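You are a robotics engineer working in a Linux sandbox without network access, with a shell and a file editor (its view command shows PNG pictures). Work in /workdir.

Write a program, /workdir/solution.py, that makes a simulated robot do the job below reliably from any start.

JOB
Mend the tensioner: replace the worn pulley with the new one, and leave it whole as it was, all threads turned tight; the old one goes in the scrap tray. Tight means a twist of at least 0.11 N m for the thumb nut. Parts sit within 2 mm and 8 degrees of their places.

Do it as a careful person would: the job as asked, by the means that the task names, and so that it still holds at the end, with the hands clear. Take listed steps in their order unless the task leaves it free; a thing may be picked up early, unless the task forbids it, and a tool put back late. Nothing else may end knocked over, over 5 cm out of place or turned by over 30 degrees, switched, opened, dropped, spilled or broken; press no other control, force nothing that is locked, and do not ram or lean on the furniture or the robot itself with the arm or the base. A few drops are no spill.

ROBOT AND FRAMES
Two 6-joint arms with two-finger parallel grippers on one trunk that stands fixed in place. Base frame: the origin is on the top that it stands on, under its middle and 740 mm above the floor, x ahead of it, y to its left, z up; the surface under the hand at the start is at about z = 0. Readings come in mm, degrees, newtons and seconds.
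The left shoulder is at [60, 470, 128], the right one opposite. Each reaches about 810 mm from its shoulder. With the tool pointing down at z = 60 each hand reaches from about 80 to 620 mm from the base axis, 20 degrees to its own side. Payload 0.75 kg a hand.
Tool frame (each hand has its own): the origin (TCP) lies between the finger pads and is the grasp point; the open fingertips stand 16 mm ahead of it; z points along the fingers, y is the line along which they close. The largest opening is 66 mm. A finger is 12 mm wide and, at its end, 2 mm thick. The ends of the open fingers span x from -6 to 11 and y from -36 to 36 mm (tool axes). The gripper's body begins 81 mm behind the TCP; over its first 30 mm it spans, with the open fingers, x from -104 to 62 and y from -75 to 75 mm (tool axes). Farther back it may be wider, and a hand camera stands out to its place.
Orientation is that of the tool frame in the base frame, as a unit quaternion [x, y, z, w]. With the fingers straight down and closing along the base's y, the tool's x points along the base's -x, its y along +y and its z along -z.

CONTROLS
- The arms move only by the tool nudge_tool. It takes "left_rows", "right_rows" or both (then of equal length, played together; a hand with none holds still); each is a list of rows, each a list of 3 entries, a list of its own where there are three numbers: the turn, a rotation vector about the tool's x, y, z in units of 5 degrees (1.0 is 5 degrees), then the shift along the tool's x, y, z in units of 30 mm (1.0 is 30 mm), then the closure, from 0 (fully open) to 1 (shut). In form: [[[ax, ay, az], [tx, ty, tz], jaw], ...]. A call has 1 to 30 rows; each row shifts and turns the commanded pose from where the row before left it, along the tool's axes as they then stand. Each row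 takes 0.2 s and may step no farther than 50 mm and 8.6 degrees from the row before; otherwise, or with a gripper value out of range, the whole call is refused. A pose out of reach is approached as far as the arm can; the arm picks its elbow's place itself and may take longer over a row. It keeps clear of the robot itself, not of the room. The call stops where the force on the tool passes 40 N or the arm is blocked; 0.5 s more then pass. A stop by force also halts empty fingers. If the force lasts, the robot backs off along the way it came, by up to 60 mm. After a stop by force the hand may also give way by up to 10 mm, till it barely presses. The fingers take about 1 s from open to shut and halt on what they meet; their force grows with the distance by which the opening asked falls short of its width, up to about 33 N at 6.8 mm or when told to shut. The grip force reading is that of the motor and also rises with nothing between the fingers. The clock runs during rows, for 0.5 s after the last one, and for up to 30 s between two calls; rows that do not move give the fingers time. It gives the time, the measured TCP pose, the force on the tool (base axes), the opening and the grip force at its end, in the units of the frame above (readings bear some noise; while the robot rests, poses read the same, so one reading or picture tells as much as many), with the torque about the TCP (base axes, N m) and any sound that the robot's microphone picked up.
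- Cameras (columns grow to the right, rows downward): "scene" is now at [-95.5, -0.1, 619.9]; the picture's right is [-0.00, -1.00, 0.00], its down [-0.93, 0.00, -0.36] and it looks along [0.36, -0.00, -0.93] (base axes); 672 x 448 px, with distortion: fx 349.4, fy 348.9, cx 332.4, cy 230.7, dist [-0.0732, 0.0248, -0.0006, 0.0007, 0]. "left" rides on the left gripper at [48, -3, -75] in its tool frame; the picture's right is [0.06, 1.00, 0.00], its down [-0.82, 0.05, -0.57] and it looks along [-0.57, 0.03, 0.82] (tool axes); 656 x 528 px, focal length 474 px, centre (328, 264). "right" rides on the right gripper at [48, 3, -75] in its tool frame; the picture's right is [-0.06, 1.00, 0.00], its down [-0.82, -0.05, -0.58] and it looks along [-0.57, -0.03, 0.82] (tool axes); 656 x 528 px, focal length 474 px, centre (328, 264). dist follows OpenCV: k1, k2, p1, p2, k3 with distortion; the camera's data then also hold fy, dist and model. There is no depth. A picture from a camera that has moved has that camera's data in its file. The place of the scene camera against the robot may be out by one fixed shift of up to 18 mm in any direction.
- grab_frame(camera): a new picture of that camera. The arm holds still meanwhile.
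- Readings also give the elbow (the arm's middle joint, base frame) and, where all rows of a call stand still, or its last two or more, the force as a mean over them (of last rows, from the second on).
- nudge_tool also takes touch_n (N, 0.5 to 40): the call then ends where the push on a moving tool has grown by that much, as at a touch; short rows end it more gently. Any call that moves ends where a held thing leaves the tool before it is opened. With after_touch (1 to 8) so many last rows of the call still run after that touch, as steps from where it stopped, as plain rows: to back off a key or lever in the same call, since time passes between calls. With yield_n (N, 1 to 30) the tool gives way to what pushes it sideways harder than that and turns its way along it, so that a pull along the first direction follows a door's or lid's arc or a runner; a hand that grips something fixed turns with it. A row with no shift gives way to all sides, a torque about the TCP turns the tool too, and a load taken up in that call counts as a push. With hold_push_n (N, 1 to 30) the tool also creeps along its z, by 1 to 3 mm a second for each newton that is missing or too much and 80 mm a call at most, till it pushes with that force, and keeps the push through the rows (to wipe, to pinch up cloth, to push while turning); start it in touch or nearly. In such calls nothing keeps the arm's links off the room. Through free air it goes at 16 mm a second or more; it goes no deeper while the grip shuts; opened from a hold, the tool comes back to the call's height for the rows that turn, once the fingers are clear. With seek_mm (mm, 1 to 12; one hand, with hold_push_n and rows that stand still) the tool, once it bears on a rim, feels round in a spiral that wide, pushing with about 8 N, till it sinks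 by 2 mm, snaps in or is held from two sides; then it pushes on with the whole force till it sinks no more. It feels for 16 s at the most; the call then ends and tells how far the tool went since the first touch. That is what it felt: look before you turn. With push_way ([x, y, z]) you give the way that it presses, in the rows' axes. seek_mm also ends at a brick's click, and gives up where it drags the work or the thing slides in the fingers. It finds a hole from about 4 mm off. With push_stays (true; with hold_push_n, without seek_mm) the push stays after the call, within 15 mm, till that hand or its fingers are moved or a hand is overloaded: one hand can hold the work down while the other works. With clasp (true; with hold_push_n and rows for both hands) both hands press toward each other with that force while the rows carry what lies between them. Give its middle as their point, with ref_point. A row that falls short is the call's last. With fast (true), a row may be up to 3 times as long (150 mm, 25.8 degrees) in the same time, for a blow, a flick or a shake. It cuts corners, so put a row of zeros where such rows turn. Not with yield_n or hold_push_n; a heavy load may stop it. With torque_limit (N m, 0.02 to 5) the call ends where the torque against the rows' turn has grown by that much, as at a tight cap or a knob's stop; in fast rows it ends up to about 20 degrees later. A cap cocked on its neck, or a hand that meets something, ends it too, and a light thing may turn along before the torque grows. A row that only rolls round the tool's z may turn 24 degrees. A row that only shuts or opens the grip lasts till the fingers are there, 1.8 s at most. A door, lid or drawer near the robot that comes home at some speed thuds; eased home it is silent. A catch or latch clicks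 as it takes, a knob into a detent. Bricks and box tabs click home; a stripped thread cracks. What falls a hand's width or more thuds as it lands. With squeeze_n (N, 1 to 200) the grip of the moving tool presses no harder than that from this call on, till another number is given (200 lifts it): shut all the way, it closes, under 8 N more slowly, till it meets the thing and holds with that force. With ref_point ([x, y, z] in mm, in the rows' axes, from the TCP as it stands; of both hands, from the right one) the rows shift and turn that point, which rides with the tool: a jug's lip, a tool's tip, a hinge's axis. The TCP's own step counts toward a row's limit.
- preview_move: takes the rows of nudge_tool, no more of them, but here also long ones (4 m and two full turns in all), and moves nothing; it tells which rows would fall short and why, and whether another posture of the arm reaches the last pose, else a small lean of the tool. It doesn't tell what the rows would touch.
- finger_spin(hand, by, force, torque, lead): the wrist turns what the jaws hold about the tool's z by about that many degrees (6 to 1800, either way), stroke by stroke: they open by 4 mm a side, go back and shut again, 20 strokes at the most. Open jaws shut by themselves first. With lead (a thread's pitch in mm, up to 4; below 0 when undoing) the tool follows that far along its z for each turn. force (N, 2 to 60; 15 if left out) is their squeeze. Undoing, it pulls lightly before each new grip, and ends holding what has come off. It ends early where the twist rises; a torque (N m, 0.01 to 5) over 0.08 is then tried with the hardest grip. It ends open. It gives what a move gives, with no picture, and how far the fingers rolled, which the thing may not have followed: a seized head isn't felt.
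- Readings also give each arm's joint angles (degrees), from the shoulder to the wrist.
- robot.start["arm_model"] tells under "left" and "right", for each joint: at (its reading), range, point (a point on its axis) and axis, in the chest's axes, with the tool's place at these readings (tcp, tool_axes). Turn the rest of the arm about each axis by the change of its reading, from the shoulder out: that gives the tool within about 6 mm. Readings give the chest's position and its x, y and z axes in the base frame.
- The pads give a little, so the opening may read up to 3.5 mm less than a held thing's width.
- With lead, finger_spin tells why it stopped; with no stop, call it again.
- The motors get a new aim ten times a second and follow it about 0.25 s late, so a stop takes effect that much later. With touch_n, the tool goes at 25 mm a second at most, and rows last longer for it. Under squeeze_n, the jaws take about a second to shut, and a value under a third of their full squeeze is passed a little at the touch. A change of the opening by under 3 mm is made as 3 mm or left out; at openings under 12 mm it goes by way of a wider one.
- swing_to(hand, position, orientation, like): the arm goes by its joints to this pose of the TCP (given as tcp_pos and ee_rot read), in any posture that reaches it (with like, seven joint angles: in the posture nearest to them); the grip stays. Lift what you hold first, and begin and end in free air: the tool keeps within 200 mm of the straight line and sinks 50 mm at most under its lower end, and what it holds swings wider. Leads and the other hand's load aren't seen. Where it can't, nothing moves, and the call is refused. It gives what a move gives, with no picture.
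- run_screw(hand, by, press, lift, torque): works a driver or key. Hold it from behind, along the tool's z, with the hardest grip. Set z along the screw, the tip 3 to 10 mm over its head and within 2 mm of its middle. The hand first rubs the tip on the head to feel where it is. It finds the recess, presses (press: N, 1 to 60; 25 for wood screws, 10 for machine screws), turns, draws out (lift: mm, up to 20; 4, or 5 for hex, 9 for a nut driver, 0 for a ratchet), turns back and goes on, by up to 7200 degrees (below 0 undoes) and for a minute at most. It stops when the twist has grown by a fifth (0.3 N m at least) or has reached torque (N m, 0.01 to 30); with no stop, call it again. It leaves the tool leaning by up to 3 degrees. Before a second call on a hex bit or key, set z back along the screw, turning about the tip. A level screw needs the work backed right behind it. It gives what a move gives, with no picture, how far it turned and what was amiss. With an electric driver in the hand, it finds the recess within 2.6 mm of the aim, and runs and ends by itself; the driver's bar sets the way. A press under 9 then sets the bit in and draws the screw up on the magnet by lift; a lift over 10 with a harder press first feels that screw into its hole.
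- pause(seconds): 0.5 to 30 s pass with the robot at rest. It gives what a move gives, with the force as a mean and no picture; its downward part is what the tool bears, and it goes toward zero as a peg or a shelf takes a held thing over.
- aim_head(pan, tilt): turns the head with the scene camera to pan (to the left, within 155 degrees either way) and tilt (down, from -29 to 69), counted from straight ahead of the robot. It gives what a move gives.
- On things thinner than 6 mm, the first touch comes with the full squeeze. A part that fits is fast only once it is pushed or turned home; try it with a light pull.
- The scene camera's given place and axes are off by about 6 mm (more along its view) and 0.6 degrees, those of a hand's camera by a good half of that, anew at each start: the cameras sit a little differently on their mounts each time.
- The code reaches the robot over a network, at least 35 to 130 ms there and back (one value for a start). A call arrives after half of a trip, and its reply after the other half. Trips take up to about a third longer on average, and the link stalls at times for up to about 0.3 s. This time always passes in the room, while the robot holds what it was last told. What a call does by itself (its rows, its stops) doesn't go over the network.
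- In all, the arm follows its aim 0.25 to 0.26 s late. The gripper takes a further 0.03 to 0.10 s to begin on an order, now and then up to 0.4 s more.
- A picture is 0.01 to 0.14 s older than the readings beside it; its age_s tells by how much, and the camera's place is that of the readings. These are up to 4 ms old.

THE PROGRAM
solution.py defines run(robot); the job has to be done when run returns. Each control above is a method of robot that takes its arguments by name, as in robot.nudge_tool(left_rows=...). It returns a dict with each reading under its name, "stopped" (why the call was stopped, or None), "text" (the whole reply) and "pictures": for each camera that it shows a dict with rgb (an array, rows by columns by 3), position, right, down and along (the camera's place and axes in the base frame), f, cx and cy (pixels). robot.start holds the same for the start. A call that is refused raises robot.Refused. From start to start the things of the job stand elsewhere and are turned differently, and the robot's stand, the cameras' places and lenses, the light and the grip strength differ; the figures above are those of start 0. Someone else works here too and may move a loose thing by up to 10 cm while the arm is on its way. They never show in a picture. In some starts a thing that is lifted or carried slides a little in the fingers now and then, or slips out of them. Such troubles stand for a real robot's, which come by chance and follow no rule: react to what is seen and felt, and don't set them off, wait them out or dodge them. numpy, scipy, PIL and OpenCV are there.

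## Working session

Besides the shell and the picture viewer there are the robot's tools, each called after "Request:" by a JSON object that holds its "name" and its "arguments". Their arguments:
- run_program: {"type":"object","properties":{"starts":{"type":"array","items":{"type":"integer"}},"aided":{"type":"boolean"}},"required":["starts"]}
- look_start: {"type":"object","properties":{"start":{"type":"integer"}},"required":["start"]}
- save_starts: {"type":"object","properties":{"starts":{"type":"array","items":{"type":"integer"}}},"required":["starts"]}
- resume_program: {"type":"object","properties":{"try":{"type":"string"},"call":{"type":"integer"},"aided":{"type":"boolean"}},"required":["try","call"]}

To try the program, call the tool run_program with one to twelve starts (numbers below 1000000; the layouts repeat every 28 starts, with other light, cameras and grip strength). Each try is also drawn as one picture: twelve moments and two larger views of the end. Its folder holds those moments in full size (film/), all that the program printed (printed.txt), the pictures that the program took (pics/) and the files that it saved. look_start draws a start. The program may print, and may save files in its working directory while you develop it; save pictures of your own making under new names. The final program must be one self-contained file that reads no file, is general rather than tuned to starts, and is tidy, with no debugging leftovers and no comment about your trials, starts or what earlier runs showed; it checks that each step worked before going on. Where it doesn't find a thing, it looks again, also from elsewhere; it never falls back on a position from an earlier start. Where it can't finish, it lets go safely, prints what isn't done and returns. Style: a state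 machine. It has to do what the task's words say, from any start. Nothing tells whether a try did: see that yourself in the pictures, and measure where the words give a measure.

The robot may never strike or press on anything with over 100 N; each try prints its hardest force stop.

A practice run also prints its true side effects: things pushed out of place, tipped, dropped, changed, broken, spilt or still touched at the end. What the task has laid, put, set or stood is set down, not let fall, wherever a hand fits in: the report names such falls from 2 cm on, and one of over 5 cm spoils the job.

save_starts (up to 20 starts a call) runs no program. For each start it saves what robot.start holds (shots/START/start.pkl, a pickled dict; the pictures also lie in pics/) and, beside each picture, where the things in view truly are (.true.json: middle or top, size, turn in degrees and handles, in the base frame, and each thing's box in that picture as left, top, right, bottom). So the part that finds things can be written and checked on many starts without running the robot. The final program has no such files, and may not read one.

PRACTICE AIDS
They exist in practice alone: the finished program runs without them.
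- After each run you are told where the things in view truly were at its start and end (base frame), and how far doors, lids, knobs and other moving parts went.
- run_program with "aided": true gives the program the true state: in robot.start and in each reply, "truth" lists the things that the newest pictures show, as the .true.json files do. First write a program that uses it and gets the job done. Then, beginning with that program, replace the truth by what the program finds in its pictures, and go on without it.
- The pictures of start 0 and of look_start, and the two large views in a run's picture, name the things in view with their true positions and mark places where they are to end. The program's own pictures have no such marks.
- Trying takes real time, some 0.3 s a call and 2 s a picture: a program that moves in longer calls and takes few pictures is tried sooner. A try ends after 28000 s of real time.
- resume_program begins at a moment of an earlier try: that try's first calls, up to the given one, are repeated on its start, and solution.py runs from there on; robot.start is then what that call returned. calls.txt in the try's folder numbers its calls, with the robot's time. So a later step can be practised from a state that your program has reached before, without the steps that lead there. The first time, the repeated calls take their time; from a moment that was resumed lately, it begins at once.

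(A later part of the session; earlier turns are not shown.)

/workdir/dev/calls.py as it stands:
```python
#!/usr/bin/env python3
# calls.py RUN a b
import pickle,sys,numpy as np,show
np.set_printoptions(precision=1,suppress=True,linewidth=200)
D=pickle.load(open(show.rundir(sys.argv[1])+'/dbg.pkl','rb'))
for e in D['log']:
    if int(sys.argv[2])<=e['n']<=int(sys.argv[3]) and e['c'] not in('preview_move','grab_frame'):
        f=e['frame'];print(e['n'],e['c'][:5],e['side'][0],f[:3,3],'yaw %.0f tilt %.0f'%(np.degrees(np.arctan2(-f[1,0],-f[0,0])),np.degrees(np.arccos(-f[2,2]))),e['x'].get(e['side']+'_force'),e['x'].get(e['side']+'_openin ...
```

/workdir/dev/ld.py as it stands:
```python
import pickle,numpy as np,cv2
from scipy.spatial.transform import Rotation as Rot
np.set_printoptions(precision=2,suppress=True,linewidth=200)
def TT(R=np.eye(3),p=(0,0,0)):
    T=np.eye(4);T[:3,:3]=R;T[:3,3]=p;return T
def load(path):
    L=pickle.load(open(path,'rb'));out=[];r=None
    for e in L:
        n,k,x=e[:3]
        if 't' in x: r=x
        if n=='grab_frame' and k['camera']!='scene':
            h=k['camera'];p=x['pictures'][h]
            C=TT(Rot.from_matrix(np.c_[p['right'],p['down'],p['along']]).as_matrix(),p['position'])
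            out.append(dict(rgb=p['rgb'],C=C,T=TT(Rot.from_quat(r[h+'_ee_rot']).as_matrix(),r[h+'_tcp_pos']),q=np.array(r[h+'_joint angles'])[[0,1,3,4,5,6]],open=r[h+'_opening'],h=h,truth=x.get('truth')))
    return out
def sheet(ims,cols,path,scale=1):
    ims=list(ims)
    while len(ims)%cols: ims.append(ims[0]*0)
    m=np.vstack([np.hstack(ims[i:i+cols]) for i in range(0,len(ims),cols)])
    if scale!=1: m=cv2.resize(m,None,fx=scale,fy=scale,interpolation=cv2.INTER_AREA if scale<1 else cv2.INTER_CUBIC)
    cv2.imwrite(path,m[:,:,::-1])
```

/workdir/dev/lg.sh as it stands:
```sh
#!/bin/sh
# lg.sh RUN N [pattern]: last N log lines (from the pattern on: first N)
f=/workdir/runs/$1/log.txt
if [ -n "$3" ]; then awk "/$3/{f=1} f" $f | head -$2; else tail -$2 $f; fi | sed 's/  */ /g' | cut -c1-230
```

View /tmp/a.png

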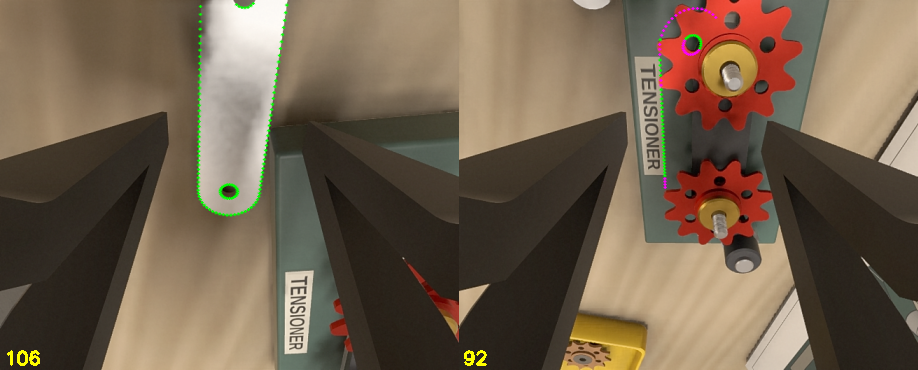

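```bash
cd /workdir/dev; L=""; for r in 46 35 38; do grep -E "detect|FAIL|locate" ../runs/026_start$r/log.txt | grep -B2 -m1 "FAIL locate" | sed 's/  */ /g' | cut -c1-170; L="$L $r:$(grep -m1 "FAIL locate" ../runs/026_start$r/log.txt | sed 's/.* p\([0-9]*\)\].*/\1/')"; done; L="$L 27:$(grep -m1 "get into place" ../runs/026_start27/log.txt | sed 's/.* p\([0-9]*\)\].*/\1/')"; i=0; for t in $L; do python3 show.py 026_start${t%:*} ${t#*:} 1 .6; cp /tmp/a.png /tmp/p$i.png; i=$((i+1)); done; python3 -c "
import cv2,numpy as np
cv2.imwrite('/tmp/a.png',np.hstack([cv2.imread(f'/tmp/p{i}.png') for i in range(4)]))"; ./lg.sh 026_start27 8 ' c21[0-6] ' | cut -c1-140;  python3 calls.py 026_start27 212 217 | cut -c1-120
```

```text
[523s c371 p80] locate side plate [296.03 345.68 -0.62] [ 0.13 -0.25 -0.14 -0.08 -0.17 -0.01] side p:1.00/139
[548s c391 p83] FAIL sight the tensioner is not in sight tensio:0.70/262 good p:0.59/200 new pu:0.58/218 bearin:0.35/57 other :0.59/58
[564s c401 p85] FAIL locate the side plate is not in sight side p:0.60/168
[357s c232 p46] locate bearing cover [200.66 137.22 -0.11] [ 1.05 -0.07 -0.11 0.03 -0.18 0. ] bearin:1.00/64
[390s c257 p51] detect worn pulley [111.29 66.96 88.19] True [100.85 118.61 53.62] 20 [ 0.84 219. ]
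[407s c261 p52] FAIL locate the worn pulley is not in sight worn p:0.42/260
[408s c259 p51] detect worn pulley [ 117.85 -161.13 89.57] False [ 117.85 -161.13 89.57] 0 [ 0.01 283. ]
[429s c263 p52] detect worn pulley [ 117.85 -161.13 89.57] True [141.29 -90.54 42.95] 53 [ 0.83 114. ]
[448s c267 p53] FAIL locate the worn pulley is not in sight worn p:0.26/125
[351s c211 p42] locate side plate [82.3 77.91 22.07] [ 0.58 -0. 0.03 0.13 -0.05 0.08] side p:1.00/168
[352s c214 p43] locate side plate [82.39 77.47 22.06] [ 0.09 -0.44 -0.01 -0.17 0.06 -0.07] side p:1.00/126
[354s c216 p44] locate side plate [82.28 77.7 22.16] [-0.11 0.24 0.1 -0.02 0.03 0.05] side p:1.00/115
[354s c216 p44] !! PICK_UP: the left hand does not get into place
[354s c216 p44] STATE recover side plate left
[358s c219 p44] STATE pick_up side plate left
[360s c222 p45] locate side plate [81.91 77.75 22.18] [-0.37 0.04 0.02 0.11 -0.04 -0.1 ] side p:1.00/168
[362s c225 p46] locate side plate [82.16 77.93 22.1 ] [ 0.25 0.18 -0.08 -0.07 0.02 0.03] side p:1.00/131
213 nudge l [81.8 73.1 43.7] yaw -96 tilt 0 [-0.7, 8.1, 3.2] 39.6 lead [-0.1 -0.1 -0.6  0.  -0.1 -0.1]
215 nudge l [82.2 70.6 41.2] yaw -95 tilt 1 [-3.3, 6.7, 33.7] 39.2 lead [-0.1  1.8  0.7 -0.  -1.3 -0.8]
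217 swing l [81.7 69.9 42.3] yaw -95 tilt 2 [-1.9, 3.0, 4.6] 39.4 lead [-0.1 -1.  -0.2 -0.  -0.1 -0.1]
```

View /tmp/a.png

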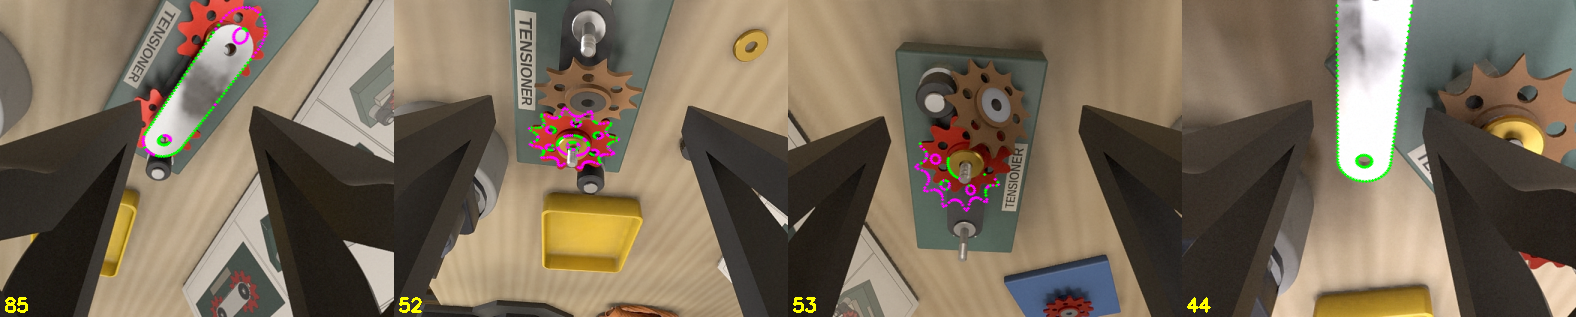

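```bash
cd /workdir; ls; wc -l dev/src/*.py
```

```text
__pycache__
dev
pics
runs
shots
solution.py
start0
summ.py
summ.txt
   84 dev/src/a_geom.py
  156 dev/src/b_shapes.py
  214 dev/src/c_view.py
  106 dev/src/d_scene.py
  346 dev/src/e_arm.py
  286 dev/src/f_work.py
  476 dev/src/g_job.py
 1668 total
```

```bash
cd /workdir/dev; cat src/a_geom.py src/b_shapes.py src/c_view.py
```

```text
"""Mends the tensioner: swaps its worn pulley for the spare one.

The scene camera tells roughly where things stand.  Each hand camera then
fits edge models of the parts to its pictures, which gives the true pose of
the fingertips against the work; the arm's own readings only bridge the way
from one picture to the next.  Lengths are in mm, angles in degrees.
"""
from collections import Counter
from enum import Enum, auto
from itertools import product

import cv2
import numpy as np
from scipy.spatial.transform import Rotation


# ------------------------------------------------------------------ poses

def turn(vector):
    """Rotation matrix of a rotation vector given in degrees."""
    return cv2.Rodrigues(np.radians(np.asarray(vector, float)))[0]


def turn_of(matrix):
    return Rotation.from_matrix(matrix).as_rotvec(degrees=True)


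def pose(rotation=np.eye(3), place=(0, 0, 0)):
    result = np.eye(4)
    result[:3, :3] = rotation
    result[:3, 3] = place
    return result


def shift(x=0.0, y=0.0, z=0.0):
    return pose(place=(x, y, z))


def upright(place, yaw):
    return pose(turn([0, 0, yaw]), place)


def downward(place, yaw):
    """Hand pose with the fingers down and the camera looking toward yaw."""
    return pose(turn([0, 0, yaw]) @ np.diag([-1.0, 1.0, -1.0]), place)


def inverse(frame):
    return np.linalg.inv(frame)


def apply(frame, points):
    return np.asarray(points, float) @ frame[:3, :3].T + frame[:3, 3]


def bearing(vector):
    return float(np.degrees(np.arctan2(vector[1], vector[0])))


def heading(yaw):
    return np.array([np.cos(np.radians(yaw)), np.sin(np.radians(yaw)), 0.0])


def wrap(angle, period=360.0):
    return (angle + period / 2) % period - period / 2


def length(vector):
    return float(np.linalg.norm(vector))


def tilt(frame):
    return float(np.degrees(np.arccos(min(abs(frame[2, 2]), 1))))


def nudged(frame, twist):
    """The frame shifted by twist[:3] and turned about its origin by twist[3:]."""
    return pose(turn(twist[3:]) @ frame[:3, :3], frame[:3, 3] + twist[:3])


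def twist_between(start, end):
    return np.r_[end[:3, 3] - start[:3, 3], turn_of(end[:3, :3] @ start[:3, :3].T)]


# ------------------------------------------------------------ part models

STUD_X = 34.0
STUD_TOP = 66.0

# Weights on a picture's planes that are higher inside an edge than outside.  The planes are
# red, green, blue, the brightest of these, and the logs of red over green and green over blue.
BRIGHT = np.array([1, 1, 1, 0, 0, 0]) / 3
DARK = -BRIGHT
BLACK = np.array([0, 0, 0, -1.2, 0, 0])
RED = np.array([0.7, -0.7, 0, 0, 0, 0])
GREEN = np.array([-1, 0.5, 0.25, 0, 0, 0])
YELLOW = np.array([0.3, 0.6, -1.1, 0, 0, 0])
BROWN = np.array([0.6, -0.6, 0, 0, 50, -25])
BRASS = np.array([0, 0.3, -0.3, 0, -40, 60])
ANY = np.zeros(6)

ALWAYS, FAR, NEAR = 0, -1, 1    # an edge counts always, or by the side its wall is on


def ring(radius, x=0.0, y=0.0, count=None):
    angle = np.linspace(0, 2 * np.pi, count or int(12 + 4 * np.mean(radius)), endpoint=False)
    return np.c_[x + radius * np.cos(angle), y + radius * np.sin(angle)]


def disc(radius, x=0.0, y=0.0):
    return lambda p: np.hypot(p[..., 0] - x, p[..., 1] - y) - radius


def slab(half_x, half_y, x=0.0, y=0.0):
    return lambda p: np.maximum(abs(p[..., 0] - x) - half_x, abs(p[..., 1] - y) - half_y)


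def stadium(half_x, radius):
    return lambda p: np.hypot(np.maximum(abs(p[..., 0]) - half_x, 0), p[..., 1]) - radius


class Shape:
    """A part as the cameras see it: edge samples, and prisms that hide what is behind.

    The origin is the middle of its underside.  It looks the same after a turn
    by its period; a round part has none.
    """

    def __init__(self, width, height, reach=None, period=0):
        self.width, self.height, self.period = width, height, period
        self.reach = reach or width / 2
        self.points, self.tangents, self.weights = (np.zeros((0, size)) for size in (3, 3, 6))
        self.sides = np.zeros(0)
        self.prisms = []

    def footprint(self, points):
        """Distance from the rectangle that the part takes up on the table."""
        return slab(max(np.sqrt(self.reach ** 2 - self.width ** 2 / 4), self.width / 2), self.width / 2)(points)

    def edge(self, points, tangents, z, weights, side=ALWAYS):
        count = len(points)
        tangents = tangents / np.linalg.norm(tangents, axis=1, keepdims=True)
        self.points = np.r_[self.points, np.c_[points, np.full(count, z)]]
        self.tangents = np.r_[self.tangents, np.c_[tangents, np.zeros(count)]]
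        self.weights = np.r_[self.weights, np.tile(weights, (count, 1))]
        self.sides = np.r_[self.sides, np.full(count, side)]
        return self

    def loop(self, outline, *rest):
        """A closed outline with the material on its left."""
        return self.edge(outline, np.roll(outline, -1, 0) - np.roll(outline, 1, 0), *rest)

    def hole(self, outline, *rest):
        return self.loop(outline[::-1], *rest)

    def box(self, half_x, half_y, y, spacing, *rest, corner=2.0):
        corners = np.array([[-1, -1], [1, -1], [1, 1], [-1, 1]]) * [half_x, half_y] + [0, y]
        for start, end in zip(corners, np.roll(corners, -1, 0)):
            span = length(end - start)
            along = np.linspace(corner, span - corner, int(span / spacing) + 2)[:, None] / span
            self.edge(start + along * (end - start), np.tile(end - start, (len(along), 1)), *rest)
        return self

    def prism(self, distance, bottom, top):
        self.prisms.append((distance, bottom, top))
        return self


def pulley_shape(flank, colour):
    """Twelve teeth; flank holds the radii from a tooth's tip to the next root."""
    def radius(angle):
        return np.interp(abs(wrap(angle - 15, 30)), np.linspace(0, 15, len(flank)), flank)

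    def distance(p):
        return np.hypot(p[..., 0], p[..., 1]) - radius(np.degrees(np.arctan2(p[..., 1], p[..., 0])))

    shape = Shape(54, 8, 27, 60).prism(distance, 2.8, 4.8).prism(disc(12), 0, 8)
    shape.loop(ring(radius(np.arange(144) * 2.5), count=144), 4.7, colour)
    for x, y in ring(15.5, count=6):
        shape.hole(ring(2.55, x, y, 12), 4.7, colour)
    return shape.hole(ring(9.08), 8, colour).hole(ring(3.32), 8, BRIGHT)


def tensioner_shape():
    shape = Shape(84, 22, 95, 360).prism(slab(85, 42), 0, 20.5).prism(slab(58, 11, 5), 22, 38)
    shape.box(84.86, 41.8, 0, 2.5, 20.7, GREEN, FAR)
    shape.box(31.1, 5.57, -33, 1.5, 22.2, BRIGHT, corner=1.0)
    shape.prism(disc(10.2, 70, 16), 22, 49).loop(ring(9.93, 70, 16), 49, DARK, FAR)
    for x in (-STUD_X, STUD_X):
        shape.prism(disc(3, x), 41, STUD_TOP - 1).loop(ring(7.85, x), 40.7, BRIGHT)
        shape.loop(ring(2.03, x), STUD_TOP, ANY).loop(ring(3, x), STUD_TOP - 1, ANY, FAR)
    return shape.loop(ring(4.5, 70, 16), 52, BRIGHT)


def plate_shape():
    end = ring(12.1, count=48)[np.arange(-12, 13)] + [STUD_X, 0]
    side = np.c_[np.linspace(STUD_X, -STUD_X, 36)[1:-1], np.full(34, 12.1)]
    shape = Shape(24, 4, 46, 180).prism(stadium(STUD_X, 12), 0, 4)
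    shape.loop(np.r_[end, side, -end, -side], 4, ANY)
    for x in (-STUD_X, STUD_X):
        shape.hole(ring(3.42, x), 4, ANY)
    return shape


def nut_shape():
    shape = Shape(21.5, 13).prism(disc(10.7), 4.5, 12.6)
    shape.loop(ring(10.85), 12.55, BLACK, FAR).loop(ring(10.8), 4.5, BLACK, NEAR)
    return shape.hole(ring(3.28), 13.05, BRIGHT)


def cover_shape():
    shape = Shape(20, 4).prism(disc(9.8), 0.6, 3.5)
    shape.loop(ring(9.88), 3.5, BRASS, FAR).loop(ring(9.8), 0.6, BRASS, NEAR)
    return shape.hole(ring(3.6), 3.9, YELLOW, FAR)


def tray_shape():
    shape = Shape(100, 25, 82, 180).prism(lambda p: abs(slab(62, 47)(p)) - 3, 0, 24)
    return shape.box(65, 50, 0, 2.5, 24.5, YELLOW, FAR, corner=16)


TENSIONER = tensioner_shape()
BOARD = Shape(110, 8, 78, 90).prism(slab(55, 55), 0, 8).prism(disc(6), 8, 23)
TRAY = tray_shape()
PULLEY = pulley_shape([27.33, 27.06, 26.01, 24.04, 22.17, 21.25, 20.98], RED)
WORN_PULLEY = pulley_shape([26.3, 25.3, 23.18, 21.73, 21.03, 20.72, 20.63], BROWN)
PLATE = plate_shape()
NUT = nut_shape()
COVER = cover_shape()


class Body:
    def __init__(self, name, shape, frame=None):
        self.name, self.shape, self.frame = name, shape, frame

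    @property
    def place(self):
        return self.frame[:3, 3]


# ------------------------------------------------------------ hand camera

def sample(image, spots):
    flat = spots.reshape(len(spots), -1, 2).astype(np.float32)
    values = cv2.remap(image, flat, None, cv2.INTER_LINEAR, borderMode=cv2.BORDER_REPLICATE)
    return values.reshape(spots.shape[:-1] + image.shape[2:])


def finger_outline(opening, side):
    """Corners of a finger's outline, in the frame of the fingertips' middle."""
    corners = np.array([[14.9, 16.15, -32], [8.66, 1.43, 0], [8.66, -0.1, 0],
                        [-1.34, -0.1, 0], [-19.5, 5.02, -50]])
    corners[:, 1] = side * (corners[:, 1] + opening / 2)
    return corners


def finger_shape(opening):
    points, tangents = [], []
    for side in (-1, 1):
        corners = finger_outline(opening, side)
        for index, along in ((0, np.linspace(0.25, 0.97, 24)), (1, np.linspace(0.35, 0.65, 2)),
                             (2, np.linspace(0.12, 0.88, 10)), (3, np.linspace(0.04, 1, 24))):
            step = corners[index + 1] - corners[index]
            points += [corners[index] + part * step for part in along]
            tangents += [-side * step / length(step)] * len(along)
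    shape = Shape(opening, 0)
    shape.points, shape.tangents = np.array(points), -np.array(tangents)
    shape.weights, shape.sides = np.tile(DARK, (len(points), 1)), np.zeros(len(points))
    return shape


class View:
    """One picture of a hand camera, with the hand pose that it is held to be taken from."""

    def __init__(self, picture, hand_pose, mount, opening=None):
        self.rgb = picture["rgb"].astype(np.float32)
        self.focal = picture["f"]
        self.centre = np.array([picture["cx"], picture["cy"]]) - 0.5
        self.frame, self.mount = hand_pose, mount
        self.blurred = {}
        self.free = np.zeros(self.rgb.shape[:2], np.float32)
        self.free[4:-4, 4:-4] = 1
        if opening is not None:
            self.mask_fingers(opening)

    def planes(self, blur):
        if blur not in self.blurred:
            rgb = cv2.GaussianBlur(self.rgb, (0, 0), blur)
            self.blurred[blur] = np.dstack([rgb, rgb.max(2), -np.diff(np.log(rgb + 8))])
        return self.blurred[blur]

    def mask_fingers(self, opening):
        for side in (-1, 1):
            corners = finger_outline(opening, side)
            corners[0] += 0.3 * (corners[1] - corners[0])
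            corners[4] += 0.3 * (corners[4] - corners[3])
            corners = np.r_[corners, corners[[4, 0]] + [0, side * 150, 0]]
            self.mask(self.project(apply(self.frame, corners)))

    def mask_body(self, body):
        self.mask(cv2.convexHull(self.project(apply(body.frame, body.shape.points)).astype(np.float32)))

    def mask(self, outline):
        outline = [outline.round().astype(np.int32)]
        cv2.fillPoly(self.free, outline, 0)
        cv2.polylines(self.free, outline, True, 0, 7)

    @property
    def camera(self):
        return self.frame @ self.mount

    def project(self, points):
        local = apply(inverse(self.camera), points)
        return local[..., :2] / np.maximum(local[..., 2:], 1.0) * self.focal + self.centre

    def spots_and_normals(self, points, tangents):
        spots = self.project(points)
        along = self.project(points + 0.05 * tangents) - spots
        along /= np.linalg.norm(along, axis=-1, keepdims=True) + 1e-9
        return spots, np.stack([-along[..., 1], along[..., 0]], -1)

    def hidden(self, points, bodies, own=None):
        result = np.zeros(len(points), bool)
        for body in bodies:
            into = inverse(body.frame)
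            local, eye = apply(into, points), apply(into, self.camera[:3, 3])
            margin = -0.4 if body is own else 0.7
            for distance, bottom, top in body.shape.prisms:
                levels = np.linspace(bottom, top, 2 + int((top - bottom) / 5))[:, None]
                part = (levels - local[:, 2]) / (eye[2] - local[:, 2] + 1e-9)
                crossing = local + part[..., None] * (eye - local)
                result |= ((part > 0.004) & (part < 1) & (distance(crossing) < margin)).any(0)
        return result

    def facing(self, body, others):
        """Indices of the edge samples that no part hides."""
        shape = body.shape
        toward = apply(inverse(body.frame), self.camera[:3, 3]) - shape.points
        wall = toward[:, 0] * shape.tangents[:, 1] - toward[:, 1] * shape.tangents[:, 0]
        bodies = [body] + [other for other in others if other is not body]
        hidden = self.hidden(apply(body.frame, shape.points), bodies, body)
        return np.flatnonzero((shape.sides * wall >= 0) & ~hidden)

    def find_edges(self, body, others, span):
        """Looks for each edge sample along its normal, up to span pixels to each side."""
        shape, index = body.shape, self.facing(body, others)
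        spots, normals = self.spots_and_normals(apply(body.frame, shape.points[index]),
                                                shape.tangents[index] @ body.frame[:3, :3].T)
        seen = sample(self.free, spots) > 0.99 if len(index) else np.zeros(0, bool)
        index, spots, normals = index[seen], spots[seen], normals[seen]
        if not len(index):
            return index, spots, normals, np.zeros(0)
        steps = np.arange(-span - 1.5, span + 1.6, 0.5)
        line = spots[:, None] + steps[:, None] * normals[:, None]
        across = normals[:, None, ::-1] * [1, -1]
        profile = sum(sample(self.planes(0.7), line + k * across) for k in (-1.2, 0, 1.2)) / 3
        shade = np.sqrt(np.maximum(110 / (profile[..., 3:4].mean(1, keepdims=True) + 8), 1))
        drop = (profile[:, :-4] - profile[:, 4:]) * shade
        weights = shape.weights[index]
        strength = np.where(weights.any(1)[:, None], np.einsum("nkc,nc->nk", drop, weights),
                            np.linalg.norm(drop[..., :3], axis=2) / np.sqrt(3))
        before, here, after = strength[:, :-2], strength[:, 1:-1], strength[:, 2:]
        steps = steps[3:-3]
        peaks = np.where((here >= before) & (here > after) & (here > 3), here, 0)
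        best = (np.arange(len(index)), (peaks * np.exp(-(steps / span) ** 2)).argmax(1))
        bend = np.minimum(before[best] - 2 * here[best] + after[best], -1e-6)
        offset = steps[best[1]] + 0.5 * np.clip((before[best] - after[best]) / (2 * bend), -1, 1)
        trust = peaks[best] ** 2 / (peaks[best] ** 2 + 8.0 ** 2)
        return index, spots + offset[:, None] * normals, normals, trust

    def support(self, body, others=()):
        """Share of the body's visible edge samples that the picture bears out, and their count."""
        index, spots, normals, trust = self.find_edges(body, others, 3)
        if not len(index):
            return 0.0, 0
        miss = ((self.project(apply(body.frame, body.shape.points[index])) - spots) * normals).sum(1)
        return float(np.mean((abs(miss) < 1.5) & (trust > 0.2))), len(index)

    def fit(self, bodies, loose, others=(), spans=(7, 4, 2.5), also=()):
        """Moves what is loose until the bodies' edges lie on those of this picture, and also of other views.

        loose maps bodies, or views for the hand, to the spread of their present
        pose (three shifts, three turns).  Returns the spread that is left for each.
        """
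        movers = list(loose)
        starts = [mover.frame for mover in movers]
        prior = 1 / np.maximum(np.concatenate([loose[mover] for mover in movers]), 1e-3) ** 2
        twists = np.zeros(len(prior))
        for span in spans:
            found = [(view, body, *view.find_edges(body, [*bodies, *others], span))
                     for view in (self, *also) for body in bodies]
            for scale in (span / 2, span / 3, span / 4):
                normal, pull = np.diag(prior), prior * twists
                for view, body, index, spots, normals, trust in found:
                    points = apply(body.frame, body.shape.points[index])
                    miss = ((view.project(points) - spots) * normals).sum(1)
                    slope = view.slope(points, normals)
                    rows = np.zeros((len(index), len(prior)))
                    for k, mover in enumerate(movers):
                        if mover is body or mover is view:
                            lever = np.radians(np.cross(points - mover.frame[:3, 3], slope))
                            rows[:, 6 * k:6 * k + 6] = np.c_[slope, lever] * (1 if mover is body else -1)
                    weight = trust / (1 + (miss / scale) ** 2) ** 2
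                    normal = normal + rows.T @ (rows * weight[:, None])
                    pull = pull + rows.T @ (weight * miss)
                twists = twists - np.linalg.solve(normal, pull)
                for mover, start, twist in zip(movers, starts, twists.reshape(-1, 6)):
                    mover.frame = nudged(start, twist)
        return dict(zip(movers, np.sqrt(np.diag(np.linalg.inv(normal))).reshape(-1, 6)))

    def slope(self, points, normals):
        """Pixels along the normals for each mm that the points move."""
        local = apply(inverse(self.camera), points)
        depthwise = -(normals * local[:, :2]).sum(1) / local[:, 2]
        return np.c_[normals, depthwise] * (self.focal / local[:, 2:]) @ self.camera[:3, :3].T

    def match(self, bodies, moves, blur, others=()):
        """How well the bodies' edges fit the picture after each of the rigid moves."""
        image = self.planes(blur)
        moves, total, count = np.asarray(moves), 0.0, 0
        for body in bodies:
            shape, index = body.shape, self.facing(body, [*bodies, *others])
            index = index[::1 + len(index) // 130]
            if not len(index):
                continue
            frames = moves @ body.frame
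            rotations = frames[:, :3, :3].transpose(0, 2, 1)
            spots, normals = self.spots_and_normals(shape.points[index] @ rotations + frames[:, None, :3, 3],
                                                    shape.tangents[index] @ rotations)
            inner, outer = spots - 1.3 * blur * normals, spots + 1.3 * blur * normals
            drop = sample(image, inner) - sample(image, outer)
            weights = shape.weights[index]
            strength = np.where(weights.any(1), (drop * weights).sum(-1), np.linalg.norm(drop[..., :3], axis=-1) / 3)
            seen = sample(self.free, inner) * sample(self.free, outer)
            total = total + (np.tanh(strength / 20) * seen).sum(1)
            count += len(index)
        return total / max(count, 1) + np.zeros(len(moves))

    def search(self, bodies, reach, yaws=(0,), lifts=(0,), step=2.5, others=(), also=()):
        """The rigid move of the bodies, within reach sideways, that best fits this picture, and also other views."""
        middle = shift(*bodies[0].frame[:3, 3])
        offsets = np.arange(-round(reach / step), round(reach / step) + 1) * step
        slides = np.array([shift(x, y) for x in offsets for y in offsets if np.hypot(x, y) <= reach + step / 2])
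        blur = max(1, round(0.9 * step * self.focal / length(middle[:3, 3] - self.camera[:3, 3])) / 2)
        best = (-np.inf, None)
        for lift in lifts:
            for yaw in yaws:
                moves = slides @ (middle @ upright((0, 0, lift), yaw) @ inverse(middle))
                scores = sum(view.match(bodies, moves, blur, others) for view in (self, *also))
                if scores.max() > best[0]:
                    best = (scores.max(), moves[scores.argmax()])
        return best[1]
```

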